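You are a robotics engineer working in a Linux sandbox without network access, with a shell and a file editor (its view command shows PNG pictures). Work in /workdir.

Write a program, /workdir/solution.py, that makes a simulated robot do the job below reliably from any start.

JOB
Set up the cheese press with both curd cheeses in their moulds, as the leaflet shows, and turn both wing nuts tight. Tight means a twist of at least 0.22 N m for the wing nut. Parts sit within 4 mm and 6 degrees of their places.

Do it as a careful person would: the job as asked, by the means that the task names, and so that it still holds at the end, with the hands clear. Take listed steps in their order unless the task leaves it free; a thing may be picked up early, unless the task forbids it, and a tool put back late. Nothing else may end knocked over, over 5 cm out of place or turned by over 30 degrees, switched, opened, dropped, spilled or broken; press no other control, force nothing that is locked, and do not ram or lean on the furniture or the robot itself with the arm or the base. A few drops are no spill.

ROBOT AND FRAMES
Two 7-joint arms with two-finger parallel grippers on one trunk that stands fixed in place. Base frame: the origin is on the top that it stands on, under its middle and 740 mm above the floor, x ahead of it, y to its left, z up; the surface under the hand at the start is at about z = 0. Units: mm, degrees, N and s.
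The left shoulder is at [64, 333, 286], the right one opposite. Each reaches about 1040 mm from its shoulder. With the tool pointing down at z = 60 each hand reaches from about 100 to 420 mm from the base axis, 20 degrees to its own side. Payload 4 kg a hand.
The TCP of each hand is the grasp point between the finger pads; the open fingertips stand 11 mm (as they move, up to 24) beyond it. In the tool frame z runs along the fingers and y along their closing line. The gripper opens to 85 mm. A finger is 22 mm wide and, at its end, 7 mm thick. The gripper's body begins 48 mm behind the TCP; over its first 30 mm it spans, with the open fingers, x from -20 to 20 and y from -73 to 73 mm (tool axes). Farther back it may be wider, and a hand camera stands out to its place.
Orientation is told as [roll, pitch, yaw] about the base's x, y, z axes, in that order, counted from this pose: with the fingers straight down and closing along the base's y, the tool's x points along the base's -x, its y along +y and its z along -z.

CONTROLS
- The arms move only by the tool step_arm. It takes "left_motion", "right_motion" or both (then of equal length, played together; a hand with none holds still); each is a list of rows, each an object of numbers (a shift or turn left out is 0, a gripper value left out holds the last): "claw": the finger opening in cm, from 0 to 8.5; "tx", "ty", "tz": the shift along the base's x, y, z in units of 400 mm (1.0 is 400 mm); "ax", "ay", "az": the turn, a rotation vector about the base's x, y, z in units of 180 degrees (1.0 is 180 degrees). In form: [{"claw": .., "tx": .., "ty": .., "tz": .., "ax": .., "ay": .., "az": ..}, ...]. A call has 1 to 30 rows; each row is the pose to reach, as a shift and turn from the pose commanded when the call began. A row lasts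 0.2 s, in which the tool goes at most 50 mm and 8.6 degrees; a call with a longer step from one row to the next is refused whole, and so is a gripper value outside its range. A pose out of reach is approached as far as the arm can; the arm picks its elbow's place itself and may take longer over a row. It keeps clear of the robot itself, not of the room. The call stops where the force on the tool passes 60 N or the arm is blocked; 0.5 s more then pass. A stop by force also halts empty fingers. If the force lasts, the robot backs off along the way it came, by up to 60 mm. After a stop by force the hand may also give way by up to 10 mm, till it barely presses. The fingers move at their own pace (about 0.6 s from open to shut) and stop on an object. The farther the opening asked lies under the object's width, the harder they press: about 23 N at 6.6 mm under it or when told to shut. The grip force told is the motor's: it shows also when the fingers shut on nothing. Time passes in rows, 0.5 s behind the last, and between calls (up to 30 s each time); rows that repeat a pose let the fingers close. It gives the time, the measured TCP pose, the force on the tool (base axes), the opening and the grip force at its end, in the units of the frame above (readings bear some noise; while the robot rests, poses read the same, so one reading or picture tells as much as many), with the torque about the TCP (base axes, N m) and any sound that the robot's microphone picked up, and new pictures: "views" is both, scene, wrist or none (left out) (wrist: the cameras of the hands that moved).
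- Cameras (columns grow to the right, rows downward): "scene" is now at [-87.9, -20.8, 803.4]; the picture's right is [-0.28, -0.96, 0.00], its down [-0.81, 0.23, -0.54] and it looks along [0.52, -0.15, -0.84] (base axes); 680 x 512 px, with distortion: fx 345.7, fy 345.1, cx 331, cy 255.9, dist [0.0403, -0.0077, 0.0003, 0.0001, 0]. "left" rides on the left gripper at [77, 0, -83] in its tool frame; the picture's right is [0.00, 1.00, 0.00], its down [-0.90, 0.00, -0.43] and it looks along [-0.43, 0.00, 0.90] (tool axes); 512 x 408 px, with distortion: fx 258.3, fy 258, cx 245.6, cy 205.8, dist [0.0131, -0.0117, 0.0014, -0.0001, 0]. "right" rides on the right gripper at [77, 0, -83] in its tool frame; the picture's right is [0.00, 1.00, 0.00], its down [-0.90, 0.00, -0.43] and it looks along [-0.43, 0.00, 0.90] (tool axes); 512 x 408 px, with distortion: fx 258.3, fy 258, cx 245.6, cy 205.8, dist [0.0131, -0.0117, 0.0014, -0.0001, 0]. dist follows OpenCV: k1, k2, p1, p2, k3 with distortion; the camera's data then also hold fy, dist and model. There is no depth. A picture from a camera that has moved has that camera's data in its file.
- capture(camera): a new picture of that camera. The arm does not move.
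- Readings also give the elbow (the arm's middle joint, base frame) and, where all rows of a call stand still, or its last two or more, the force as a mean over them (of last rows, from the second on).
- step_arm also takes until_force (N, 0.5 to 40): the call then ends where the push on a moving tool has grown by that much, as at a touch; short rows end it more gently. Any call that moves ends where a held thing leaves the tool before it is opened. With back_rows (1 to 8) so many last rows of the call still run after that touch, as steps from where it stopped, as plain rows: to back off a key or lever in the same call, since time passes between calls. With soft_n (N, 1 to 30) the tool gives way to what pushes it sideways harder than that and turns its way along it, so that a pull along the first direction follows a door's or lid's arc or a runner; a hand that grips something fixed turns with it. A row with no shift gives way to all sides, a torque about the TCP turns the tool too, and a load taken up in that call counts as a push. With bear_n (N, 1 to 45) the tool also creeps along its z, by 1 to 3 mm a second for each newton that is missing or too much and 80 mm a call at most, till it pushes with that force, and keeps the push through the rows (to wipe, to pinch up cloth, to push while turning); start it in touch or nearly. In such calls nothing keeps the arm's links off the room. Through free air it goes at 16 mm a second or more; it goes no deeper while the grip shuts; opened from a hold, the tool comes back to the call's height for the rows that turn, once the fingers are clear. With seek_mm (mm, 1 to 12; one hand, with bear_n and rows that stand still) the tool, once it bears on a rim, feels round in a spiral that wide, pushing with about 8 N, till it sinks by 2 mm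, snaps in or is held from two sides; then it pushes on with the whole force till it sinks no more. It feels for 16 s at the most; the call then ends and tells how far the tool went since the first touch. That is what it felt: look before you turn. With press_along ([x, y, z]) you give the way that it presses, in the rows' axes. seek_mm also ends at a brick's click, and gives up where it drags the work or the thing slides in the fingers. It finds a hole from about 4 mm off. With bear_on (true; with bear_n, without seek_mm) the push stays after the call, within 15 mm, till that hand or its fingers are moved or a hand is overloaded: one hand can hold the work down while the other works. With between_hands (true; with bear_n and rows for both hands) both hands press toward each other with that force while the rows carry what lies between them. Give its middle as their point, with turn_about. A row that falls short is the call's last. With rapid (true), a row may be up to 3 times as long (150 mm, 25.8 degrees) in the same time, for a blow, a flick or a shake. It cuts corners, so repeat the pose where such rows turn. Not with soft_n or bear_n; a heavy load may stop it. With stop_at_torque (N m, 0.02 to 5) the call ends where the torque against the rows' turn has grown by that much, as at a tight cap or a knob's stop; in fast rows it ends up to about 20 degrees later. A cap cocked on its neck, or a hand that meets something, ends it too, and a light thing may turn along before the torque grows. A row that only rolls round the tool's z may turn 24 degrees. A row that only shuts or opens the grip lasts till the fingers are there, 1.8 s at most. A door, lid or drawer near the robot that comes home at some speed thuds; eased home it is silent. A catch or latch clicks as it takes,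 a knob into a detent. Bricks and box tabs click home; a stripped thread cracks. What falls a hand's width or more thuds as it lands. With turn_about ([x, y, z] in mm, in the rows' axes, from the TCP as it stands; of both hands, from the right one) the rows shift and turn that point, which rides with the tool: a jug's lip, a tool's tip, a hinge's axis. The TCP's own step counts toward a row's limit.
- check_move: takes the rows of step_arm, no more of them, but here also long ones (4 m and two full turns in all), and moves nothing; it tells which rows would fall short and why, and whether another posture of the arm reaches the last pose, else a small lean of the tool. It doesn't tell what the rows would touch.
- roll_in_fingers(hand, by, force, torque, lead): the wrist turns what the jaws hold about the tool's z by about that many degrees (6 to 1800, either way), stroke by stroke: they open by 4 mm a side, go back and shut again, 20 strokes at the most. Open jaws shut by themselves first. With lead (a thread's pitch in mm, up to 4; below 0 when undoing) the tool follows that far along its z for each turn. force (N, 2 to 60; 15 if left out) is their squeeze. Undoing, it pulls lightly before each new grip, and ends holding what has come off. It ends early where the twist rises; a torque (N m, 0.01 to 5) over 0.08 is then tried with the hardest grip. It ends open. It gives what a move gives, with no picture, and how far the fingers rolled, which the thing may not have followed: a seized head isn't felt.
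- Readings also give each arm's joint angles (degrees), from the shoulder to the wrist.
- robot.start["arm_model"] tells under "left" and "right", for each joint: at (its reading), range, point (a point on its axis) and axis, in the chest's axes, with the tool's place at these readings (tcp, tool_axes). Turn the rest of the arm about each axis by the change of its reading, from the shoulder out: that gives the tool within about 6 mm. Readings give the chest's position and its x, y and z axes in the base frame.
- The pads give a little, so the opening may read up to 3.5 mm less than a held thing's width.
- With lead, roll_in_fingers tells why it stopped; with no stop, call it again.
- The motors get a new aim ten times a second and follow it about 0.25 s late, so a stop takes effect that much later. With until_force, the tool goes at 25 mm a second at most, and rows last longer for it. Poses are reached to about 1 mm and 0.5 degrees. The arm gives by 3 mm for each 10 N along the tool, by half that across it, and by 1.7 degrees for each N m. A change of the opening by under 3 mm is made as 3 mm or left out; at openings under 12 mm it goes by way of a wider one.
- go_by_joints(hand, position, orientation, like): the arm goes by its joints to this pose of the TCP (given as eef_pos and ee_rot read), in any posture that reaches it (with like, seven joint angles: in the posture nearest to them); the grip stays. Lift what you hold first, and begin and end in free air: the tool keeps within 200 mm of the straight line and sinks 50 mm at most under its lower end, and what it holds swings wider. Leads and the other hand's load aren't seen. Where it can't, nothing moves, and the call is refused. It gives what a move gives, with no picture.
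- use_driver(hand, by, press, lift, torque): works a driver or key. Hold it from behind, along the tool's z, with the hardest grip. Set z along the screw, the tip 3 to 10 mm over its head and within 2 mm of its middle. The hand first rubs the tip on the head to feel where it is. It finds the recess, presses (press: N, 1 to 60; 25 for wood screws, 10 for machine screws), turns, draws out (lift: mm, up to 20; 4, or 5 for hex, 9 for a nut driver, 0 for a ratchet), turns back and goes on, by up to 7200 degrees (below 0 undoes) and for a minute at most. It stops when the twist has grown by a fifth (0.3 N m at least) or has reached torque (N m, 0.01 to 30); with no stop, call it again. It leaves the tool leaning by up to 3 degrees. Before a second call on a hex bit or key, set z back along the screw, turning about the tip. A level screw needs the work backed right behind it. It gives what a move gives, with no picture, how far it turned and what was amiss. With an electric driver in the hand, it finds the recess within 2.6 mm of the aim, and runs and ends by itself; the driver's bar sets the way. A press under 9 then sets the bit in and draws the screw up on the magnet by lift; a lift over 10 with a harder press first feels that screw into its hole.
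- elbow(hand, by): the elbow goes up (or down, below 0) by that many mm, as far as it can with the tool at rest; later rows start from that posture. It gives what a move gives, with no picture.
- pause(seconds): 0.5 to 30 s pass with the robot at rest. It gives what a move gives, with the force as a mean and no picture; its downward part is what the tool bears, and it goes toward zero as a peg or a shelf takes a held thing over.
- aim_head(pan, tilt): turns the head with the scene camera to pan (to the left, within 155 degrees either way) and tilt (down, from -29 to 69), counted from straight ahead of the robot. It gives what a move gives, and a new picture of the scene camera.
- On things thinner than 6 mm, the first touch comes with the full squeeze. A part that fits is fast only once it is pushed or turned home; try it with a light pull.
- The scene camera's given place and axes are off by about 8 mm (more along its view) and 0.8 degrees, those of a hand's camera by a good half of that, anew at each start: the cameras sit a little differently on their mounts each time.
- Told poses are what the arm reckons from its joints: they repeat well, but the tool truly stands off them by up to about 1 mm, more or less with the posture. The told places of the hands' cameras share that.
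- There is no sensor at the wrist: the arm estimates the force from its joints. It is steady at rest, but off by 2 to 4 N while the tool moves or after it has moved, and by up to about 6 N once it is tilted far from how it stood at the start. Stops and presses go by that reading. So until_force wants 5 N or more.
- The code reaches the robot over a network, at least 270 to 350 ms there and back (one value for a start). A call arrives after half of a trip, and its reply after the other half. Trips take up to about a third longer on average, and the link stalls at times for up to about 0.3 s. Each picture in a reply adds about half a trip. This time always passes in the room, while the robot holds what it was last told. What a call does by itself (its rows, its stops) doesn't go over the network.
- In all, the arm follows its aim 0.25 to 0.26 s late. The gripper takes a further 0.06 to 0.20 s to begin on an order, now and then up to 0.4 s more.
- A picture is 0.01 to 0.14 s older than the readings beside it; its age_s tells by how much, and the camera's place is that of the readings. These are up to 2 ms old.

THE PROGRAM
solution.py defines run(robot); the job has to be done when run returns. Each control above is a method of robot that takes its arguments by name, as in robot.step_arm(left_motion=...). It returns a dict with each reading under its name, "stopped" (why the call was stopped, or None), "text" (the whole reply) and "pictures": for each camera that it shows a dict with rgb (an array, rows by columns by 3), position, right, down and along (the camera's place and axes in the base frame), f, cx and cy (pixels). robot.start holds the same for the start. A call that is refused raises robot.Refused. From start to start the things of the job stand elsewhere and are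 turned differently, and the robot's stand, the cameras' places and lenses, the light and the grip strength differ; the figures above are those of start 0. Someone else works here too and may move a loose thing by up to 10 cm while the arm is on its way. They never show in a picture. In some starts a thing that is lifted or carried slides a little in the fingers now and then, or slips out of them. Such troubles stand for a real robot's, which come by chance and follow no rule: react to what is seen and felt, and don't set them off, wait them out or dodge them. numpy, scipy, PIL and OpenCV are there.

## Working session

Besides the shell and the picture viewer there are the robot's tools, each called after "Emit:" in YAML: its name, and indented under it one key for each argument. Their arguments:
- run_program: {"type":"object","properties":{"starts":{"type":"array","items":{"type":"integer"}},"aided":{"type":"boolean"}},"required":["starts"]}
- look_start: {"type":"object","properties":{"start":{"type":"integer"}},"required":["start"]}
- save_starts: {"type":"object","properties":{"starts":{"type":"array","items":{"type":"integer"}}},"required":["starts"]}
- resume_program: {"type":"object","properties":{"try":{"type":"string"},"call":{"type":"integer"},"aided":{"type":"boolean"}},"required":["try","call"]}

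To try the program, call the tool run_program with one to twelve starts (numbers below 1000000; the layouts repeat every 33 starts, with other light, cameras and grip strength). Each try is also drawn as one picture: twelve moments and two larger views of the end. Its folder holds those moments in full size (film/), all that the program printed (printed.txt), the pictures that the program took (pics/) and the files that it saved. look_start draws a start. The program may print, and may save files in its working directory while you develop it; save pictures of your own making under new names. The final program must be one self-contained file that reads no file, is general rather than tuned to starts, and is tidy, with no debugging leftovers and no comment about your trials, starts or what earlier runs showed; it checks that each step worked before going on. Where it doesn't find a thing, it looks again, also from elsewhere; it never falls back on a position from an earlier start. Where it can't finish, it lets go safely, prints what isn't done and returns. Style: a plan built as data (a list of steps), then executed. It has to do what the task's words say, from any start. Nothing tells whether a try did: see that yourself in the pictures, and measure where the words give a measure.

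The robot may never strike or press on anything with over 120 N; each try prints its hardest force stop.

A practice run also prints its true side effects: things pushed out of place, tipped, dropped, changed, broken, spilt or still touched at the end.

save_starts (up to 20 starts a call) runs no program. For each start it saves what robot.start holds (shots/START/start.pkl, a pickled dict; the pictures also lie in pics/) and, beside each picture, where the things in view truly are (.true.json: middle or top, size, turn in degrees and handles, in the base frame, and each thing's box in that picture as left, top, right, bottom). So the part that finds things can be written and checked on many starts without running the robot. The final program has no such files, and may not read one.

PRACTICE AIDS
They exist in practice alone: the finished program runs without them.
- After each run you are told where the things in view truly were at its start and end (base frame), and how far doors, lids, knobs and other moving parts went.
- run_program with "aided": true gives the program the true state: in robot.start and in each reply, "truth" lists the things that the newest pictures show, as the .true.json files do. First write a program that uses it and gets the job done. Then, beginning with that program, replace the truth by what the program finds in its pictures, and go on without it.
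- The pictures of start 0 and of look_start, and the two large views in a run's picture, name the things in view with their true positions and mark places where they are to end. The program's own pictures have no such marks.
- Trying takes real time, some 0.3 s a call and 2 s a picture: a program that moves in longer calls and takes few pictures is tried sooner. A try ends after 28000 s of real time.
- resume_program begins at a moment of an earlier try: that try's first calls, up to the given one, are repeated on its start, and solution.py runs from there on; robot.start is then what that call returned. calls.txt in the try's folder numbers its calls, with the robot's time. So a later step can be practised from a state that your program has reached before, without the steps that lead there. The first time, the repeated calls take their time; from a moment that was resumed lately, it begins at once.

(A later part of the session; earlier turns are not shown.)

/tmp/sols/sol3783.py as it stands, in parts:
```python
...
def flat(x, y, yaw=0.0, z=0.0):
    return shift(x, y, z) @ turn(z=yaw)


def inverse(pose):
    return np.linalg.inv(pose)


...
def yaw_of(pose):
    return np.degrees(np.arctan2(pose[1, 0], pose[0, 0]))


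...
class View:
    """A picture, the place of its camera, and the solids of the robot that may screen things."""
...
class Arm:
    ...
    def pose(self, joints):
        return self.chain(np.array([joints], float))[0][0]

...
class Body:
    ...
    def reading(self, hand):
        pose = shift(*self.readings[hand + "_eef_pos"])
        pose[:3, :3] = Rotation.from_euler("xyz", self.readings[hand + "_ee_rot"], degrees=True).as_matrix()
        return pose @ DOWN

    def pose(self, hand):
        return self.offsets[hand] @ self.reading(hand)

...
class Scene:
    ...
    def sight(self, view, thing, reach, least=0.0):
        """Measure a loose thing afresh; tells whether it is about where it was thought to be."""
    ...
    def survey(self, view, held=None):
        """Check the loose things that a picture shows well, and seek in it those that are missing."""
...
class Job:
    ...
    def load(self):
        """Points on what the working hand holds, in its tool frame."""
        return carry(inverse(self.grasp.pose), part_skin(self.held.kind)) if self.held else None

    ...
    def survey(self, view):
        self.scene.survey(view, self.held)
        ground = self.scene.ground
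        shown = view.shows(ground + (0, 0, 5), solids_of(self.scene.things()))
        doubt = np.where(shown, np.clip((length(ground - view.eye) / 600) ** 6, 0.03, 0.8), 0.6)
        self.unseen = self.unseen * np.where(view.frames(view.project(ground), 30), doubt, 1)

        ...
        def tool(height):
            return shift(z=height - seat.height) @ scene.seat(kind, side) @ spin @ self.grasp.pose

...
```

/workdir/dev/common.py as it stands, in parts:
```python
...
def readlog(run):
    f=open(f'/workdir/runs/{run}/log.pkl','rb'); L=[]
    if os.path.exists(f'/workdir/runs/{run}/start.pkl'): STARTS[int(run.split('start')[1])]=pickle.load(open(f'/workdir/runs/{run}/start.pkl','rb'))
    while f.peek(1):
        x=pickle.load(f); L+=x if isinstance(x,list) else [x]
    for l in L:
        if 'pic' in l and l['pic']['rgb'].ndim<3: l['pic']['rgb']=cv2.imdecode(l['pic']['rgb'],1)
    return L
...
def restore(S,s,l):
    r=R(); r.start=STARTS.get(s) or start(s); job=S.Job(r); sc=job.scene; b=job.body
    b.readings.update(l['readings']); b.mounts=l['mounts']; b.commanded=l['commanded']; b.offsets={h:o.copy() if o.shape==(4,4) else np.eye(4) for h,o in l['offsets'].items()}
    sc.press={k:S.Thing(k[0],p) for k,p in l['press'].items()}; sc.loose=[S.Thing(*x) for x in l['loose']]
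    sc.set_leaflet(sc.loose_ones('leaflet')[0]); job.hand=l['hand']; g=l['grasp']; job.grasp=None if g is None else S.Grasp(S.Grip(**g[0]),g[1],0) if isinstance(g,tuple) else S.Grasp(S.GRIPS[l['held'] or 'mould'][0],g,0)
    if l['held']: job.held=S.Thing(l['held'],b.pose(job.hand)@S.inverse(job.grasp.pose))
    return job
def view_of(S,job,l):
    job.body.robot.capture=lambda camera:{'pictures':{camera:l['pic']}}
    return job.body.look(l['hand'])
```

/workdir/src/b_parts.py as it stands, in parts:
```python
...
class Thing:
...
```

View /workdir/runs/042_start241/spring.png

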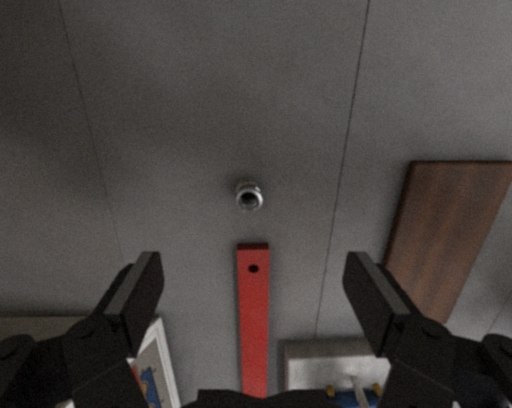

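```bash
cd /workdir/dev; cat > c74.py <<'E'
from common import *; from load import load; from mont import mont; import glob,sys
from PIL import Image
np.set_printoptions(precision=2,suppress=True)
S=load(False); L=readlog('041_start241')
fs=sorted(glob.glob('/workdir/runs/042_start241/pics/*right.json'))
for f in fs:
  for sure in (False,):
    p=json.load(open(f)); p['rgb']=np.array(Image.open(f[:-5]+'.png').convert('RGB')); print('==',f[-14:],sure)
    job=restore(S,241,L[74]); v=S.View(p); tool=v.told@S.inverse(S.CAMERA)
    job.body.readings['right_eef_pos']=tool[:3,3]; job.body.readings['right_ee_rot']=[0,0,S.yaw_of(tool@S.DOWN)]; job.body.commanded={h:job.body.reading(h) for h in S.HANDS}
    v=view_of(S,job,dict(hand='right',pic=p)); sc=job.scene
    part=S.Thing('spring',S.flat(*v.tool[:2,3]),300,sure); print(part.pose[:3,3])
    sc.loose=[t for t in sc.loose if t.kind!='spring']+[part]
    print(sc.sight(v,part,12),part.sure); sc.survey(v); print(part in sc.loose,[(t.kind,t.pose[:2,3],t.sure) for t in sc.loose if t.kind=='spring'])
E
python3 c74.py | cut -c1-170; sed -n 196,275p ../src/b_parts.py
```

```text
== 334_right.json False
[ 411.63 -473.9     0.  ]
  sight spring 0.4258342415338251 [ 1.25  0.56 -0.01] 3.306651113363206e-06
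True False
  sight red bar 0.7847037765462483 [ 0.71 -0.02  0.06] 0.000246040915404262
  sight board 0.6168455909152747 [0.6  1.33 0.01] 1.735073077195706e-05
  sight spring 0.42706778027632175 [ 0.1   0.05 -0.  ] 7.871404088081626e-06
    candidate spring [ 412.9  -473.36   -0.01] 0.4254399770816297 1.0
False [('spring', array([ 412.9 , -473.36]), np.False_)]
== 337_right.json False
[ 411.57 -474.11    0.  ]
  sight spring 0.4423275697274738 [ 1.33  0.69 -0.  ] 1.0933637455190016e-05
True True
  sight red bar 0.7901363306955268 [ 0.69 -0.22  0.08] 6.373064282036098e-05
  sight board 0.6333901310493558 [0.47 1.27 0.01] 1.7266503426137054e-05
  sight spring 0.4502160406766374 [0.23 1.12 0.  ] 1.619921597029155e-05
True [('spring', array([ 413.12, -472.31]), True)]
== 338_right.json False
[ 411.57 -474.11    0.  ]
  sight spring 0.42312312538090613 [ 1.61  0.89 -0.01] 3.323143241174159e-05
True False
  sight red bar 0.7846653688981067 [ 0.7  -0.18  0.08] 6.651767956667844e-05
  sight board 0.6123553853673211 [ 0.48  1.29 -0.01] 4.220786122274553e-05
  sight spring 0.445035273280272 [-0.06  1.03  0.01] 7.393896667355496e-06
True [('spring', array([ 413.12, -472.19]), True)]


@dataclass(eq=False)
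class Thing:
    kind: str
    pose: np.ndarray
    range: float = np.inf   # from how far it was last measured
    sure: bool = True       # whether a picture has shown it beyond doubt

    @property
    def solids(self):
        return [solid.moved(self.pose) for solid in SOLIDS[self.kind]]

    @property
    def skin(self):
        return carry(self.pose, part_skin(self.kind))

    def overlaps(self, another):
        """Whether both cannot lie there; a cheese may lie on the board."""
        if {self.kind, another.kind} == {"board", "cheese"}:
            return False
        return length(centre_of(self) - centre_of(another)) < 12 or any(
            footprint(one.kind).moved(one.pose).distance(two.skin).min() < -5
            for one, two in ((self, another), (another, self)))


def solids_of(things):
    return [solid for thing in things for solid in thing.solids]


@lru_cache(maxsize=None)
def part_skin(kind, spacing=11):
    return np.vstack([solid.skin(spacing) for solid in SOLIDS[kind]])


@lru_cache(maxsize=None)
def height_of(kind):
    return part_skin(kind)[:, 2].max()


@lru_cache(maxsize=None)
def footprint(kind):
    """An upright solid that stands where a thing covers the table."""
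    long, wide = 2 * np.abs(part_skin(kind)[:, :2]).max(0)
    return disc(long / 2, -10, 60) if kind in ROUND else slab(long, wide, -10, 60)


def centre_of(thing):
    return carry(thing.pose, np.array([0, 0, height_of(thing.kind) / 2]))


def resting(kind, spin):
    """The pose of a part that is turned about its middle and rests on the table."""
    pose = spin @ shift(z=-height_of(kind) / 2)
    return shift(z=-carry(pose, part_skin(kind, 5))[:, 2].min()) @ pose


def flipped(kind, pose):
    return pose @ shift(z=height_of(kind)) @ turn(x=180)


def squared(kind, pose):
    """Of the poses in which a part looks the same, one that is the right way up and has its y axis level."""
    if kind in EITHER_WAY_UP and pose[2, 2] < 0:
        pose = flipped(kind, pose)
    return pose @ turn(z=np.degrees(np.arctan2(pose[2, 1], pose[2, 0]))) if kind in ROUND else pose


def misfit(thing, pose):
    """How far any point of a thing is from where it would be at a pose."""
    return length(thing.skin - Thing(thing.kind, pose).skin).max()


def unsupported(thing, others):
    """How much speaks against a cheese's pose: it lies on the table, on the board, or on the board's edge."""
    if thing.kind != "cheese":
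        return 0.0
    boards = [near for near in others if near.kind == "board"]
    gap = min((footprint("board").moved(board.pose).distance(centre_of(thing)) for board in boards), default=np.inf)
    fits = -3 < gap < 28 if lean_of(thing.pose) > 5 else gap < 4 if thing.pose[2, 3] > 5 else gap > 20
```

```bash
cd /workdir; ls; ls dev; ls src; wc -l src/*.py
```

```text
dev
final_029.py
final_040.py
pics
runs
shots
solution.py
src
src_020
src_024
src_026
src_029
src_040
src_before_019
src_before_fallen
src_before_wiring
start0
v
P.pkl
ba0.py
c1.py
c10.py
c11.py
c12.py
c13.py
c14.py
c15.py
c16.py
c17.py
c18.py
c19.py
c2.py
c20.py
c21.py
c22.py
c23.py
c24.py
c25.py
c26.py
c27.py
c28.py
c3.py
c31.py
c32.py
c33.py
c34.py
c35.py
c36.py
c4.py
c40.py
c41.py
c42.py
c43.py
c44.py
c45.py
c5.py
c50.py
c51.py
c52.py
c53.py
c54.py
c6.py
c60.py
c7.py
c70.py
c71.py
c72.py
c73.py
c74.py
c8.py
c9.py
cal.py
cam0.py
col.py
collect.py
common.py
det.py
dims.py
drift.py
drops.py
drops2.py
drops3.py
drops4.py
dry.py
dry2.py
e30.py
e31.py
e32.py
e33.py
e34.py
ed.py
ev.py
explore_lib.py
final.py
final_036.py
g_job_old.txt
kin0.py
load.py
mont.py
moves.py
plan.py
r1.py
r2.py
r28.sh
r3.py
r4.py
r5.py
r6.py
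servo.py
shim.py
src_036
t1.py
t2.py
t3.py
t4.py
t5.py
t_close.py
t_drift.py
t_spring.py
unused.py
x1.py
x2.py
a_geometry.py
b_parts.py
c_vision.py
c_x_fallen.py
d_arm.py
e_motion.py
f_scene.py
g_job.py
h_plan.py
   208 src/a_geometry.py
   281 src/b_parts.py
   335 src/c_vision.py
   116 src/c_x_fallen.py
   147 src/d_arm.py
   287 src/e_motion.py
   250 src/f_scene.py
   840 src/g_job.py
    56 src/h_plan.py
  2520 total
```

```bash
cd /workdir; cat src/f_scene.py
```

```text
# ------------------------------------------------------------------ what is known of the table

@dataclass(frozen=True)
class Seat:
    """Where a kind of part belongs in the press."""
    host: str           # the part that guides it there
    span: float         # its distance from the middle of the press
    height: float       # of its foot over the table
    entry: float        # the height at which its foot meets the guide
    look: tuple         # from where it is lined up: behind the seat, aside of it and over the entry
    slack: float = 5.5  # how far off its seat a part that has fallen into it may seem to be


SEATS = {
    "tray": Seat("base", 0, 24, 34, (0, 0, 55)),
    "mould": Seat("tray", RING_SPAN, 28, 42, (0, 0, 45)),
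    "cheese": Seat("mould", RING_SPAN, 32, 76, (0, 0, 45), 9.5),
    "follower": Seat("mould", RING_SPAN, 66, 76, (0, 0, 45)),
    "wooden bar": Seat("base", 0, 93.5, POST_TOP, (0, 55, 12)),
    "spring": Seat("base", POST_SPAN, 109.5, POST_TOP, (12, 22, 12), 11),
    "red bar": Seat("base", 0, 133.5, POST_TOP, (0, 50, 12)),
    "wing nut": Seat("base", POST_SPAN, 153.5, POST_TOP, (12, 20, 12), 11),
}
NUT_HOME, THREAD_PITCH = 146.0, 1.25


def sides_of(kind):
    return SIDES if SEATS[kind].span else (0,)


class Scene:
    """The things on the table: those that lie loose, those of the press by kind and side, and one that is astray.

    A stray part may lie anyhow; till it is measured or set down, its pose only tells where it was last.
    """

    def __init__(self):
        self.loose, self.press, self.stray, self.walls = [], {}, None, []
        self.area = Area(np.eye(4), (50, 1000), (-700, 700))
        self.ground = Area(np.eye(4), (50, 600), (-350, 350)).grid(40)
        self.lost, self.refuted, self.faint = {}, [], []

    @property
    def base(self):
        return self.press["base", 0]

    def things(self, *without):
        measured = [self.stray] if self.stray and self.stray.range < np.inf else []
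        return [thing for thing in (*self.press.values(), *self.loose, *measured) if thing not in without]

    def loose_ones(self, kind):
        """The loose things of a kind; doubtful ones only if there is no other."""
        things = [thing for thing in self.loose if thing.kind == kind]
        return [thing for thing in things if thing.sure] or things

    def host(self, kind, side):
        return self.press.get((SEATS[kind].host, side)) or self.press[SEATS[kind].host, 0]

    def seat(self, kind, side):
        seat, host = SEATS[kind], self.host(kind, side)
        pose = host.pose if host.kind == "mould" else host.pose @ shift(side * seat.span)
        return flat(*pose[:2, 3], yaw_of(pose), seat.height)

    def free_seats(self, kind):
        return {side: self.seat(kind, side) for side in sides_of(kind) if (kind, side) not in self.press}

    def set_leaflet(self, leaflet):
        """The leaflet stands before the wall, and everything else lies in front of it or beside it."""
        self.walls = [block((-1000, 1000), (120, 300), (0, 900), leaflet.pose)]
        self.area = Area(leaflet.pose, (-650, 650), (-640, 120))
        ground = self.area.grid(40)
        self.ground = ground[footprint("leaflet").moved(leaflet.pose).distance(ground) > 10]

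    def move_press(self, move):
        for part in self.press.values():
            part.pose = move @ part.pose

    def lose(self, thing):
        self.loose.remove(thing)
        if thing.sure:
            self.lost[thing.kind] = thing.pose[:3, 3]
        else:
            self.refuted.append(thing)

    def mislay(self, kind, pose):
        self.stray = Thing(kind, flat(*pose[:2, 3], yaw_of(pose)))

    def unseat(self, kind, side):
        self.mislay(kind, self.press.pop((kind, side)).pose)

    def overlook(self, view):
        """Find the leaflet and the base in a picture of the whole table; tells whether both are known."""
        view.balance(self.ground)
        if not self.loose:
            self.loose = [sheet for sheet in find(view, ["leaflet"], [], self.area) if is_printed(view, sheet)][:1]
        if self.loose:
            self.loose[0].sure = True
            self.set_leaflet(self.loose[0])
            for base in find(view, ["base"], self.loose, self.area)[:1]:
                self.press["base", 0] = Thing("base", base.pose)
        return bool(self.press)

    def sight(self, view, thing, reach, least=0.0):
        """Measure a loose thing afresh; tells whether it is about where it was thought to be."""
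        others = trusted(self.things(thing))
        guesses = [thing.pose, *attitudes(thing, view.eye)]
        match, pose = fit(view, thing.kind, guesses, others, reach, 12 if thing.kind == "wing nut" else 3)
        trace("  sight", thing.kind, match, difference(thing.pose, pose)[:3], lean_of(pose))
        if match < max(least, 0.85 * LOOKS[thing.kind].match):
            return False
        seen = judged(view, thing.kind, pose, match)
        thing.pose, thing.range, thing.sure = pose, seen.range, thing.sure or seen.sure
        return True

    def survey(self, view, held=None):
        """Check the loose things that a picture shows well, and seek in it those that are missing."""
        view.balance(self.ground, solids_of(self.things()))
        for thing in list(self.loose):
            distance = length(thing.pose[:3, 3] - view.eye)
            if (thing.kind != "leaflet" and distance < max(0.9 * thing.range, 300)
                    and Outline(view, thing, self.things(thing)).share > 0.6 and not self.sight(view, thing, 9)):
                self.lose(thing)
        kinds = [kind for kind in self.missing(held) if not self.stray or kind != self.stray.kind]
        found = [thing for thing in find(view, kinds, self.things(), self.area)
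                 if thing.sure or not any(thing.kind == old.kind and thing.overlaps(old) for old in self.refuted)]
        self.loose = [old for old in self.loose if not any(thing.overlaps(old) for thing in found)] + found
        self.loose = [thing for thing in self.loose if thing.sure or thing.kind in self.missing(held)]

    def missing(self, held=None):
        kinds = [thing.kind for thing in self.things() + [held] if thing and thing.sure]
        return [kind for kind, looks in LOOKS.items() if kinds.count(kind) < looks.count]

    def doubt(self, part):
        """How much speaks against a part's lying there: each time that it was sought there in vain."""
        return 0.1 * sum(length(centre_of(old) - centre_of(part)) < 20 for old in self.refuted if old.kind == part.kind)

    def guess_stray(self, view):
        """The poses that a picture from afar suggests for the stray part, the likeliest first."""
        kind, known = self.stray.kind, self.things(self.stray)
        hints = hints_of_fallen(view, kind, known, self.area, self.stray.pose[:3, 3])
        hints = hints[:3 + min(4, sum(old.kind == kind for old in self.refuted))]
        if view.shows(centre_of(self.stray)[None], solids_of(known))[0]:
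            hints.append(self.stray)
        fits = [FallenFit([view], hint, known, 10 + LOOKS[kind].face[1] / 4).best() for hint in hints]
        fits = sorted(((merit - self.doubt(part), part) for merit, part in fits), key=first, reverse=True)
        trace("  guesses", [np.r_[merit, centre_of(part), lean_of(part.pose)] for merit, part in fits])
        return [part for merit, part in fits[:2] if merit > TUMBLES[kind].match]

    def measure_stray(self, views):
        """Fit the stray part to close pictures of it; tells whether they show it."""
        guess, known = self.stray, self.things(self.stray)
        for view in views:
            view.balance(self.ground, solids_of(known))
            view.discount(known)
        merit, part = FallenFit(views, guess, known, 16).best()
        if length(centre_of(part) - centre_of(guess)) > 16:
            merit, part = max((merit, part), FallenFit(views, part, known, 8).best(), key=first)
        trace("  stray", part.kind, merit, centre_of(part), np.degrees(np.arccos(np.clip(part.pose[2, 2], -1, 1))))
        if merit - min(self.doubt(part), 0.05) < TUMBLES[part.kind].match:
            self.faint.append((merit - self.doubt(part), part))
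            self.refuted.append(guess)
            return False
        self.stray = part
        return True

    def settle_for_faint(self):
        """Where no picture shows the stray part well, take the best faint sighting; tells whether there is one."""
        merit, part = max(self.faint, key=first, default=(0, None))
        self.stray = part if merit > 0.8 * TUMBLES[self.stray.kind].match else None
        return self.stray is not None

    def adopt_stray(self):
        """Count the stray part as seated or as loose, if it lies as such parts do; gives its side if it is seated."""
        part, kind = self.stray, self.stray.kind
        upright = flat(*part.pose[:2, 3], yaw_of(part.pose))
        for side, seat in self.free_seats(kind).items():
            seat = flat(*seat[:2, 3], yaw_of(upright), seat[2, 3]) if side else facing(kind, seat, upright)
            if misfit(part, seat) < SEATS[kind].slack:
                self.press[kind, side], self.stray = Thing(kind, seat), None
                return side
        if misfit(part, upright) < 3:
            self.loose, self.stray = self.loose + [replace(part, pose=upright)], None
        return None

    def sight_press(self, view, host=None):
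        """Measure the press, then the part that is to guide the next one; tells whether it is there."""
        base, others = self.base, self.things(self.base)
        outline, moves = Outline(view, base, others), []
        poses = spread_out(base.pose, 7, 1, (-1, 0, 1))
        for start in (base.pose, poses[outline.match(poses).argmax()]):
            pose = refine(view, [Thing("base", start)], others, (2, 2, 0.5, 0.02, 0.02, 1)) @ start
            moves.append((outline.match(pose) - 0.06 * len(moves), pose @ inverse(base.pose)))
        match, move = max(moves, key=first)
        trace("  press", match, outline.share, difference(base.pose, move @ base.pose))
        if match < 0.5:
            return False
        self.move_press(move)
        if host not in (None, base):
            host.pose = refine(view, [host], self.things(host), (1, 1, 0.1, 0.01, 0.01, 0.5)) @ host.pose
        return True

    def sight_seated(self, view, part):
        """Measure a part of the press; tells whether it is where it belongs, by its outline and by its colour."""
        others, kind = self.things(part), part.kind
        spread = (2, 2, 1, 0.5, 0.5, 0.01 if kind in ROUND else 1)
        pose = refine(view, [part], others, spread, reaches=(5, 3, 2)) @ part.pose
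        match, face = Outline(view, part, others).match(pose), view.project(carry(pose, probes(kind)[0]))
        view.balance(self.ground, solids_of(others))
        colour, cheesy = (view.sample(view.likeness(name).astype(np.float32), face).mean() for name in (kind, "cheese"))
        trace("  seated", kind, match, colour, difference(part.pose, pose), cheesy)
        if (match < 0.6 * LOOKS[kind].match or apart(pose, part.pose) > 3.5
                or kind == "mould" and mouth_shown(view, pose) < 0
                or kind in ("cheese", "follower", *BARS) and colour < max(0.15, cheesy)):
            return False
        part.pose = flat(*pose[:2, 3], yaw_of(pose), SEATS[kind].height)
        return True

    def seek_press(self, view):
        """Find the press where it may have been moved to."""
        def agreement(move):
            parts = [Thing(part.kind, move @ part.pose) for part in self.press.values()]
            outlines = [Outline(view, part, [near for near in parts if near is not part]) for part in parts]
            counts = [len(outline.points) for outline in outlines]
            return np.dot([outline.match(outline.thing.pose) for outline in outlines], counts) / (sum(counts) + 80)

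        moves = [fit(view, "base", [guess], trusted(self.loose), 27)[1] @ inverse(self.base.pose)
                 for guess in spread_out(self.base.pose, 100, 50)]
        match, move = max(((agreement(move), move) for move in moves), key=first)
        trace("  seek press", match, difference(self.base.pose, move @ self.base.pose))
        if match > 0.3:
            self.move_press(move)


def sight_held(view, part, grasp):
    """Measure how a part sits in the fingers, down which it may have slid; tells how well the picture shows it."""
    taken = view.tool @ inverse(grasp.taken)
    part.pose = shift(z=-grasp.slide) @ taken
    pinch = view.tool @ shift(z=tip_reach(grasp.grip.width) - 6)
    outline, slides, options = Outline(view, part), grasp.slide + np.arange(0, 10.1, 0.5), []
    spread = (0.6, 0.6, 0.8, 0.3, 0.3, 0.01) if part.kind in ROUND else (1, 1, 1, 1, 1, 1)
    for slide in (grasp.slide, slides[outline.match(np.array([shift(z=-slide) @ taken for slide in slides])).argmax()]):
        pose = shift(z=-slide) @ taken
        pose = refine(view, [Thing(part.kind, pose)], [], spread, pinch, (5, 3, 2, 1.5)) @ pose
        options.append((outline.match(pose) - 0.07 * len(options), slide, pose))
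    match, grasp.slide, part.pose = max(options, key=first)
    trace("  held", part.kind, [option[0] for option in options], grasp.slide, difference(inverse(grasp.taken), inverse(view.tool) @ part.pose))
    grasp.pose = inverse(part.pose) @ view.tool
    return match
```

```bash
cd /workdir; sed -n 1,430p src/g_job.py
```

```text
# ------------------------------------------------------------------ ways to take and set parts

PITCHES = (0, 15, 30, 45)
REST_SWINGS = (85, 100, 70, 120, 140, 50, 25, 0, -20, -40)
NUT_GRIP, NUT_OPENING = GRIPS["wing nut"][0], 60.0
STROKE = (-15.0, 180.0)
TIGHT = 0.6     # N m as read: well over what is asked, since the reading is coarse


@dataclass
class Grasp:
    grip: Grip
    pose: np.ndarray    # of the tool, in the part's frame
    toll: float
    landing: np.ndarray = None  # the pose in which the part is set on the table, if not upright
    taken: np.ndarray = None    # the tool's pose as it was when the fingers shut
    slide: float = 0.0          # how far the part has slid down since
    troubles: int = 0           # how often something went wrong with it
    known: bool = True          # whether the part is upright in the fingers, and seen to be so


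def tip_down(opening, height, pitch):
    """The tool over the origin with its fingertips at a height; a pitched hand leans away from its camera."""
    lean = np.radians(pitch)
    tips = shift(5 - 11 * np.cos(lean) if pitch else 0, 0, height + 11 * np.sin(lean))
    return tips @ turn(y=pitch) @ DOWN @ shift(z=-tip_reach(opening))


def grasps(kind):
    """The ways to hold a part, the best liked first."""
    return sorted((Grasp(grip, flat(*grip.spot) @ tip_down(grip.width, grip.tips, pitch), grip.toll + pitch / 15)
                   for grip, pitch in product(GRIPS[kind], PITCHES)), key=lambda grasp: grasp.toll)


PAD_PLACES = list(product(range(-60, 61, 10), (0, -7, 7), (10, 7, 5, 3)))   # lean, shift aside and depth
VERTICALS = np.array([(turn(y=pitch) @ turn(x=roll) @ DOWN)[2, :3]
                      for pitch, roll in product(range(-60, 61, 10), (0, 35, -35, 48, -48))])


def landed(kind, grasp):
    """The grasp with the pose in which it sets a part down best: upright, so that it falls upright, or else lying."""
    tumble, held, hand = TUMBLES[kind], inverse(grasp.pose), hand_skin(round(grasp.grip.width))
    ups = np.vstack([held[:3, 2], -held[:3, 2], VERTICALS])
    foot = (carry(held, part_skin(kind, 5)) @ ups.T).min(0)
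    hanging = np.maximum(foot - (hand @ ups.T - np.where(hand[:, 2:] < -15, 7, 1.5)).min(0), 0)
    cosines = np.clip(ups @ held[:3, 2], -1, 1)
    tilts = np.degrees(np.arccos(np.abs(cosines) if kind in EITHER_WAY_UP else cosines))
    tolls = np.min([np.where(np.abs(tilts - rest) < (25 if rest else tumble.tipping),
                             np.abs(tilts - rest) / 10 + (12 + rest / 15 if rest else 0), np.inf)
                    for rest in tumble.lying], 0)
    tolls += (ups @ centre_of(Thing(kind, held)) - foot) / 6 + hanging / 2 + 3 * (1 + ups[:, 2]) + 3 * np.abs(ups[:, 1])
    tolls[(hanging > 4) | (ups[:, 2] > -0.48)] = np.inf
    best = tolls.argmin()
    spin = inverse(along(-ups[best] @ held[:3, :3], ups[best] @ held[:3, :3]))
    return replace(grasp, toll=grasp.toll + tolls[best], landing=shift(z=hanging[best]) @ resting(kind, spin))


def pinches(part, arm, solids):
    """The ways to take a part that lies anyhow among these solids, with nothing else between the fingers."""
    coming, closing = Space(arm, solids + part.solids + [TABLE], []), Space(arm, solids, [])
    best, pads = {}, np.array([turn(y=lean) @ shift(aside, 0, depth) for lean, aside, depth in PAD_PLACES])
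    for (width, asked, spot), sense, play in product(PINCHES[part.kind], SIDES, (13, 8)):
        frame, grip = part.pose @ spot, Grip(width, asked, 0, firm=False, play=play)
        across = sense * frame[:3, 1]
        if abs(across[2]) > 0.7:
            continue
        down = unit(across[2] * across - (0, 0, 1))
        frame[:3, :3] = np.transpose([np.cross(across, down), across, down])
        tools = frame @ pads @ shift(z=-tip_reach(width))
        lowest = (tools[:, 2, :3] @ hand_skin(round(width)).T).min(1) + tools[:, 2, 3]
        gaps = np.min([coming.hand_gap(tools, width + play), closing.hand_gap(tools, width) + 1, lowest], 0)
        for (lean, aside, depth), tool, gap in zip(PAD_PLACES, tools, gaps):
            if gap > 1.6:
                toll = (3 * np.exp(-gap / 4) + abs(lean) / 40 + abs(aside) / 10 + ((10 - depth) / 3.5) ** 2
                        + 3 * abs(across[2]) + length(frame[:3, 3] - centre_of(part)) / 25 + 25 / play)
                grasp = landed(part.kind, Grasp(grip, inverse(part.pose) @ tool, toll, known=False))
                way = (width, lean, *np.round(across, 2))
                best[way] = min(best.get(way, grasp), grasp, key=lambda grasp: grasp.toll)
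    return [grasp for grasp in best.values() if grasp.toll < np.inf]


def turns_of(kind):
    return [turn(z=angle) for angle in (ANY_TURN if kind in ROUND else HALF_TURNS)]


def facing(kind, pose, wanted):
    """Of the turns in which a part at this pose looks the same, the one nearest to the wanted pose."""
    angle = yaw_of(inverse(pose) @ wanted)
    return pose @ turn(z=angle if kind in ROUND else 180 * round(angle / 180))


def way_down(tool):
    """The pose from which to look at a part, one just over it, and the grasp."""
    over = shift(z=25) @ tool
    return over @ shift(z=55 / tool[2, 2]), over, tool


@dataclass
class Transfer:
    """A way to take a part: to its seat, or first to a stop on the table."""
    cost: float
    part: Thing
    hand: str
    grasp: Grasp
    lane: Lane
    stop: np.ndarray = None


class Planner:
    """Chooses hands, grasps and ways."""

    def __init__(self, body, scene):
        self.body, self.scene, self.random = body, scene, np.random.default_rng(0)

    @cached_property
    def rests(self):
        """For each arm a folded posture that it can get to, turned outward as far as the wall allows."""
        rests = {}
        for hand, side in zip(HANDS, (1, -1)):
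            arm, start = self.body.arms[hand], self.body.joints(hand)
            space = Space(arm, self.scene.walls, MAST)
            postures = arm.signs * [(side * swing, *FOLDS[0], 0) for swing in REST_SWINGS]
            postures = postures[np.argsort(-space.gap(postures, WIDE_OPEN), kind="stable")]
            reached = (posture for posture in postures if space.route(start, posture, WIDE_OPEN) is not None)
            rests[hand] = next(reached, postures[0])
        return rests

    def space(self, hand, *without, rested=True):
        """The room of one arm, with the other arm at rest or as it stands."""
        idle = other(hand)
        return Space(self.body.arms[hand], solids_of(self.scene.things(*without)) + self.scene.walls,
                     MAST + self.body.solids(idle, self.rests[idle] if rested else None))

    def lanes(self, hand, ways, opening, *without, least=1.5):
        return self.space(hand, *without).lanes(np.array(ways), opening, self.body.joints(hand), least)

    def table_lanes(self, hand, part, pose, grasp):
        """Ways down to a part that lies, or is to lie, at a pose."""
        held = grasp.pose if grasp.landing is None else grasp.landing @ grasp.pose
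        ways = [way_down(tool) for spin in turns_of(part.kind) for tool in [pose @ spin @ held] if tool[2, 2] < -0.45]
        return self.lanes(hand, ways, grasp.grip.width + grasp.grip.play, part) if ways else []

    def seat_lanes(self, hand, kind, side, grasp):
        """Ways down to a seat: a pose over the posts, the one to look from, the entry and the lowest."""
        seat, ways = SEATS[kind], []
        back, aside, over = seat.look
        for angle, way in product(ANY_TURN if side else HALF_TURNS, SIDES if aside else (0,)):
            entry = self.scene.seat(kind, side) @ flat(0, 0, angle, seat.entry - seat.height)
            places = (shift(back, way * aside, POST_TOP + 12 - seat.entry), shift(back, way * aside, over), np.eye(4),
                      shift(z=2 - grasp.grip.tips if kind == "cheese" else seat.height - seat.entry))
            ways.append([entry @ place @ grasp.pose for place in places])
        return self.lanes(hand, ways, grasp.grip.width + 10) if grasp.grip.firm else []

    def nut_tool(self, side, yaw, tips):
        """The tool upright over a post, with its shut fingertips at a height."""
        place = self.scene.seat("wing nut", side)
        return flat(*place[:2, 3], yaw, tips + tip_reach(NUT_GRIP.width)) @ DOWN

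    def nut_lanes(self, hand, side):
        """Ways through a whole stroke at a nut, from a pose over its beginning."""
        ways = [[self.nut_tool(side, yaw, 200) @ turn(z=STROKE[0])]
                + [self.nut_tool(side, yaw, NUT_HOME + 4) @ turn(z=roll) for roll in np.linspace(*STROKE, 6)]
                for yaw in ANY_TURN]
        return self.lanes(hand, ways, NUT_OPENING, self.scene.press["wing nut", side])

    def whim(self, part):
        """A toll by chance that grows with each miss at a part, so that other ways get their turn."""
        return self.random.uniform(0, 30 * self.scene.doubt(part))

    def transfer(self, part, pose, side, working):
        """The best way to take a part from a pose straight to its seat, or None."""
        options = []
        for grasp, hand in product(grasps(part.kind), HANDS):
            if grasp.grip.firm and all(option.cost > 2 + grasp.toll for option in options):
                picks = self.table_lanes(hand, part, pose, grasp)
                seats = picks and self.seat_lanes(hand, part.kind, side, grasp)
                if seats:
                    cost = picks[0].cost + seats[0].cost + grasp.toll + 0.4 * (hand != working) + self.whim(part)
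                    options.append(Transfer(cost, part, hand, grasp, picks[0]))
        return min(options, key=lambda option: option.cost, default=None)

    def free_places(self, part, near):
        """Poses in the middle of the table with room round a part, the nearest to a point first."""
        middle = Area(self.scene.area.frame, (-450, 451), (-500, -90))
        places = [flat(*point[:2], yaw) for point in middle.grid(50)
                  for yaw in ((0,) if part.kind in ROUND else (0, 45, 90, 135))]
        columns = [solid for arm in self.body.arms.values() for solid in arm.column]
        solids = solids_of(self.scene.things(part)) + MAST + columns
        gaps = clearance(np.array([carry(place, part_skin(part.kind)) for place in places]), 0, solids, 60)
        order = np.argsort([length(place[:2, 3] - near[:2]) - 6 * gap for place, gap in zip(places, gaps)])
        return [places[index] for index in order if gaps[index] > 20]

    def relay(self, part, side):
        """A way to take a part to a free place from which it can go to its seat, or None."""
        picks = [Transfer(lanes[0].cost + grasp.toll, part, hand, grasp, lanes[0])
                 for grasp, hand in product(grasps(part.kind), HANDS)
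                 for lanes in [self.table_lanes(hand, part, part.pose, grasp)] if lanes]
        picks, options = sorted(picks, key=lambda pick: pick.cost)[:4], []
        for place in self.free_places(part, self.scene.base.pose[:3, 3])[:60] if picks else ():
            for pick in picks:
                drops = self.table_lanes(pick.hand, part, place, pick.grasp)
                if drops:
                    onward = self.transfer(part, place, side, pick.hand)
                    if onward:
                        options.append(replace(pick, cost=pick.cost + drops[0].cost + onward.cost, stop=place))
                    break
            if len(options) == 4:
                break
        return min(options, key=lambda option: option.cost, default=None)

    def rescue(self, part):
        """A way to set a fallen part on a free place as upright as can be, or None."""
        spaces, options = {hand: self.space(hand) for hand in HANDS}, []
        places = self.free_places(part, centre_of(part))[:24]
        ways = pinches(part, self.body.arms[HANDS[0]], solids_of(self.scene.things(part)))
        for grasp in ways:
            grasp.toll += self.whim(part)
        for grasp in sorted(ways, key=lambda grasp: grasp.toll):
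            for hand in HANDS if all(option.cost > 4 + grasp.toll for option in options) else ():
                picks = spaces[hand].lanes(np.array([way_down(part.pose @ grasp.pose)]),
                                           grasp.grip.width + grasp.grip.play, self.body.joints(hand))
                for place in places if picks else ():
                    drops = self.table_lanes(hand, part, place, grasp)
                    if drops and drops[0].cost < 4:
                        cost = grasp.toll + picks[0].cost + drops[0].cost
                        options.append(Transfer(cost, part, hand, grasp, picks[0], place))
                        break
        return min(options, key=lambda option: option.cost, default=None)

    def drag(self, part):
        """A way to draw a hard part that no pinch fits into the open, with the shut fingertips on its top, or None."""
        skin, options = carry(part.pose, part_skin(part.kind, 5)), []
        foot, crown = skin[:, 2].min(), shift(*centre_of(part)[:2], skin[:, 2].max())
        solids = [solid for solid in solids_of(self.scene.things(part)) + MAST if solid.skin(99)[:, 2].max() > foot + 4]
        moves = np.array([35 * turn(z=yaw)[:3, 0] for yaw in ANY_TURN])
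        gaps = np.transpose([clearance(skin + share * moves[:, None], 0, solids) for share in np.linspace(0, 1, 8)])
        gains = np.where(gaps.min(1) > np.minimum(gaps[:, 0], 0) - 3, gaps[:, -1] - gaps[:, 0], 0)
        tools = np.array([crown @ turn(z=yaw) @ tip_down(0, 0, pitch)
                          for yaw, pitch in product(ANY_TURN, range(0, 73, 18))])
        tools, back = tools[self.space(HANDS[0], part).hand_gap(tools, 0) > 1.5], shift(z=-60)
        for index, hand in product(np.argsort(-gains)[:8], HANDS if len(tools) and part.kind != "cheese" else ()):
            move = shift(*moves[index])
            ways = [[shift(z=6) @ tool @ back, shift(z=6) @ tool, tool, move @ tool, move @ tool @ back]
                    for tool in tools]
            for lane in self.lanes(hand, ways, 0, part) if gains[index] > 4 else ():
                cost = lane.cost + lean_of(lane.tools[0]) / 20 - gains[index] / 5 + self.random.uniform(0, 2)
                options.append(Transfer(cost, part, hand, None, lane, shift(*0.6 * moves[index]) @ part.pose))
        return min(options, key=lambda option: option.cost, default=None)

    def close_up(self, hand, part, eyes):
        """The cost and lane of the best close view of a part that differs from those of these eyes.

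        Of a lying part with unlike ends, it is to show an end.
        """
        centre, solids, options = centre_of(part), solids_of(self.scene.things(part)), []
        ways = [[shift(*centre) @ turn(z=yaw) @ turn(y=pitch) @ shift(z=distance) @ DOWN]
                for yaw, pitch, distance in product(range(0, 360, 30), (0, -25, 25), (100, 150, 220))]
        skin = part.skin[::len(part.skin) // 40 + 1]
        ends = part.pose[:3, 2] * (part.kind not in EITHER_WAY_UP and lean_of(part.pose) > 45)
        for lane in self.lanes(hand, ways, WIDE_OPEN, least=18):
            eye = (lane.tools[0] @ CAMERA)[:3, 3]
            hidden = np.mean(np.any([solid.hides(skin, eye) for solid in solids], 0))
            parallax = min((length(unit(eye - centre) - unit(old - centre)) for old in eyes), default=1)
            options.append((lane.cost + length(eye - centre) / 40 + lean_of(lane.tools[0]) / 25 + 6 * hidden
                            + 12 * max(0, 0.65 - parallax) - 7 * abs(unit(eye - centre) @ ends), lane))
        return min(options, key=first, default=(np.inf, None))

    def vantage(self, hand, points, weights, height):
        """How much of the weighted points the best new place for a hand's camera shows, and its lane."""
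        tools = np.array([flat(*point[:2], yaw, height) @ DOWN for point in self.scene.area.grid(110)
                          for yaw in range(0, 360, 45)])
        moved = length(((tools - self.body.pose(hand)) @ CAMERA)[:, :3, 3]) > 20
        tools = tools[moved & (self.body.arms[hand].solve(tools)[1] > 3)]
        cameras = np.linalg.inv(tools @ CAMERA)
        x, y, depth = np.moveaxis(points @ cameras[:, :3, :3].transpose(0, 2, 1) + cameras[:, None, :3, 3], -1, 0)
        near = np.exp(-(np.hypot(np.hypot(x, y), depth) / (1.35 * height + 130)) ** 6)
        gains = ((np.abs(x) < 0.8 * depth) & (y > -0.65 * depth) & (y < 0.12 * depth)) * near @ weights
        best = np.argsort(-gains)[:40]
        options = [(gains[best[lane.index]] / (1 + lane.cost / 3), lane)
                   for lane in self.lanes(hand, tools[best, None], WIDE_OPEN, least=20)]
        return max(options, key=first, default=(0, None))


# ------------------------------------------------------------------ the job

class Job:
    """The steps of the work; each raises Trouble where its check fails, and can then be tried again."""

    def __init__(self, robot):
        self.body, self.scene = Body(robot), Scene()
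        self.planner = Planner(self.body, self.scene)
        self.hand, self.held, self.grasp = HANDS[0], None, None
        self.unseen, self.rounds = None, 0

    # -------------------------------------------------------------- going about

    def load(self):
        """Points on what the working hand holds, in its tool frame."""
        return carry(inverse(self.grasp.pose), part_skin(self.held.kind)) if self.held else None

    def travel(self, hand, joints):
        body = self.body
        route = self.planner.space(hand, rested=False).route(body.joints(hand), joints, body.opening(hand), self.load())
        if route is None:
            raise Trouble(f"the {hand} arm has no clear way")
        for posture in route:
            try:
                body.swing(hand, posture)
            except body.robot.Refused as refusal:
                body.arms[hand].refused = np.vstack([body.arms[hand].refused, posture])
                raise Trouble(f"the {hand} arm may not go that way: {refusal}") from None

    def rest(self, hand):
        posture = np.r_[self.planner.rests[hand][:6], self.body.joints(hand)[6]]
        if np.abs(self.body.joints(hand) - posture).max() > 10:
            self.travel(hand, posture)

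    def use(self, hand):
        """Make this the working hand."""
        self.rest(other(hand))
        self.hand = hand

    def rise(self, height):
        """Take the working hand up to a height, or as near to it as the arm has reach and room."""
        body, hand = self.body, self.hand
        poses = line(body.aim(hand), shift(z=max(0, height - body.aim(hand)[2, 3])) @ body.aim(hand), 10)
        space = Space(body.arms[hand], self.scene.walls, MAST + body.solids(other(hand)))
        while poses:
            track = body.arms[hand].follow(body.joints(hand), poses)
            if track is not None:
                gaps = np.minimum(space.hand_gap(np.array(poses), body.opening(hand), self.load()),
                                  space.arm_gap(track))
                if gaps.min() >= min(gaps[0], 4):
                    body.glide(hand, poses[-1], step=15)
                    return
            poses.pop()

    # -------------------------------------------------------------- looking

    def look(self):
        """A picture by the working hand; what it holds is measured in it."""
        view = self.body.look(self.hand)
        if self.held:
            self.check_grip()
            self.held.pose = view.tool @ inverse(self.grasp.pose)
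            least = min(0.2, 0.45 * LOOKS[self.held.kind].match)
            if self.grasp.known and sight_held(view, self.held, self.grasp) < least:
                self.grasp.known = False
                raise Trouble(f"the {self.held.kind} is not in the fingers as it should be")
            view.screens += self.held.solids
        return view

    def check_grip(self):
        if not self.grips():
            raise Trouble(f"the {self.held.kind} has left the fingers")

    def grips(self):
        """Whether the fingers are stopped by the part."""
        width = self.grasp.grip.width
        least = max(1.0, width - 4.5 if self.grasp.known else 0.6 * width)
        return least < self.body.opening(self.hand) < width + 3 and self.body.squeeze(self.hand) > 1.2

    def survey(self, view):
        self.scene.survey(view, self.held)
        ground = self.scene.ground
        shown = view.shows(ground + (0, 0, 5), solids_of(self.scene.things()))
        doubt = np.where(shown, np.clip((length(ground - view.eye) / 600) ** 6, 0.03, 0.8), 0.6)
        self.unseen = self.unseen * np.where(view.frames(view.project(ground), 30), doubt, 1)

    def find_press(self):
        """Find the leaflet and the base with the head's camera, from elsewhere if need be."""
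        body = self.body
        pan, tilt = body.readings["head pan, tilt"]
        if not self.scene.overlook(body.overview()):
            for hand in HANDS:
                pose, shoulder = body.aim(hand), body.arms[hand].shoulder
                inward = (shoulder - pose[:3, 3]) * (1 - 330 / length((shoulder - pose[:3, 3])[:2]))
                body.glide(hand, shift(z=380 - pose[2, 3]) @ pose, shift(*inward[:2], 380 - pose[2, 3]) @ pose)
            for aside in (0, 35, -35):
                body.call("aim_head", pan=pan + aside, tilt=tilt)
                if self.scene.overlook(body.overview()):
                    break
            else:
                raise Trouble("the leaflet and the base of the press are not to be seen")
        self.unseen = np.ones(len(self.scene.ground))

    def calibrate(self, hand):
        """Find how a hand's camera truly sits, from views of the base all round."""
        body, scene, views, seen = self.body, self.scene, [], []
        self.use(hand)
        sense = -1 if body.joints(hand)[6] > 0 else 1
        for roll, distance, aside in ((-135, 290, 30), (-45, 350, -30), (45, 290, 30), (135, 350, -30)):
            middle = shift(*scene.base.pose[:2, 3], 60)
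            axis = unit(np.cross((0, 0, 1), body.arms[hand].shoulder - middle[:3, 3]))
            for lean in PITCHES:
                ways = [[middle @ turn(*lean * axis) @ turn(z=yaw) @ shift(-20, aside, distance - 125) @ DOWN]
                        for yaw in range(0, 360, 10)]
                lanes = [lane for lane in self.planner.lanes(hand, ways, WIDE_OPEN, least=20)
                         if abs(lane.joints[6] - sense * roll) < 20]
                if lanes:
                    self.travel(hand, lanes[0].joints)
                    views.append(body.look(hand))
                    seen.append(self.base_in(views[-1], 22 if seen else 40))
                    break
        if len(views) < 3:
            raise Trouble(f"the {hand} hand cannot look at the base from all round")
        alone, poses = zip(*seen)
        mount, base, together = find_mount(views, poses)
        trace("calibrated", hand, difference(np.eye(4), mount), together, list(alone))
        if np.min(np.divide(together, alone)) < 0.88:
            raise Trouble(f"the pictures of the {hand} hand do not agree")
        body.mounts[hand], scene.base.pose = mount, base
        for view in views:
            self.survey(view)

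    def base_in(self, view, reach):
        """How well and at what pose a camera that may sit a little off shows the bare base."""
        scene, options = self.scene, []
        for depth in (0, -9, 9, -18, 18):
            _, pose = fit(view, "base", [shift(*depth * view.pose[:3, 2]) @ scene.base.pose], scene.loose, reach)
            pose = refine(view, [Thing("base", pose)], scene.loose, (5, 5, 10, 1, 1, 1), reaches=(8, 6, 4, 3, 2)) @ pose
            options.append((Outline(view, Thing("base", pose), scene.loose).match(pose), pose))
        match, pose = max(options, key=first)
        if match < 0.5:
            self.seek_press()
            raise Trouble("the base is not where it was")
        scene.base.pose = flat(*pose[:2, 3], yaw_of(pose))
        return match, pose
```

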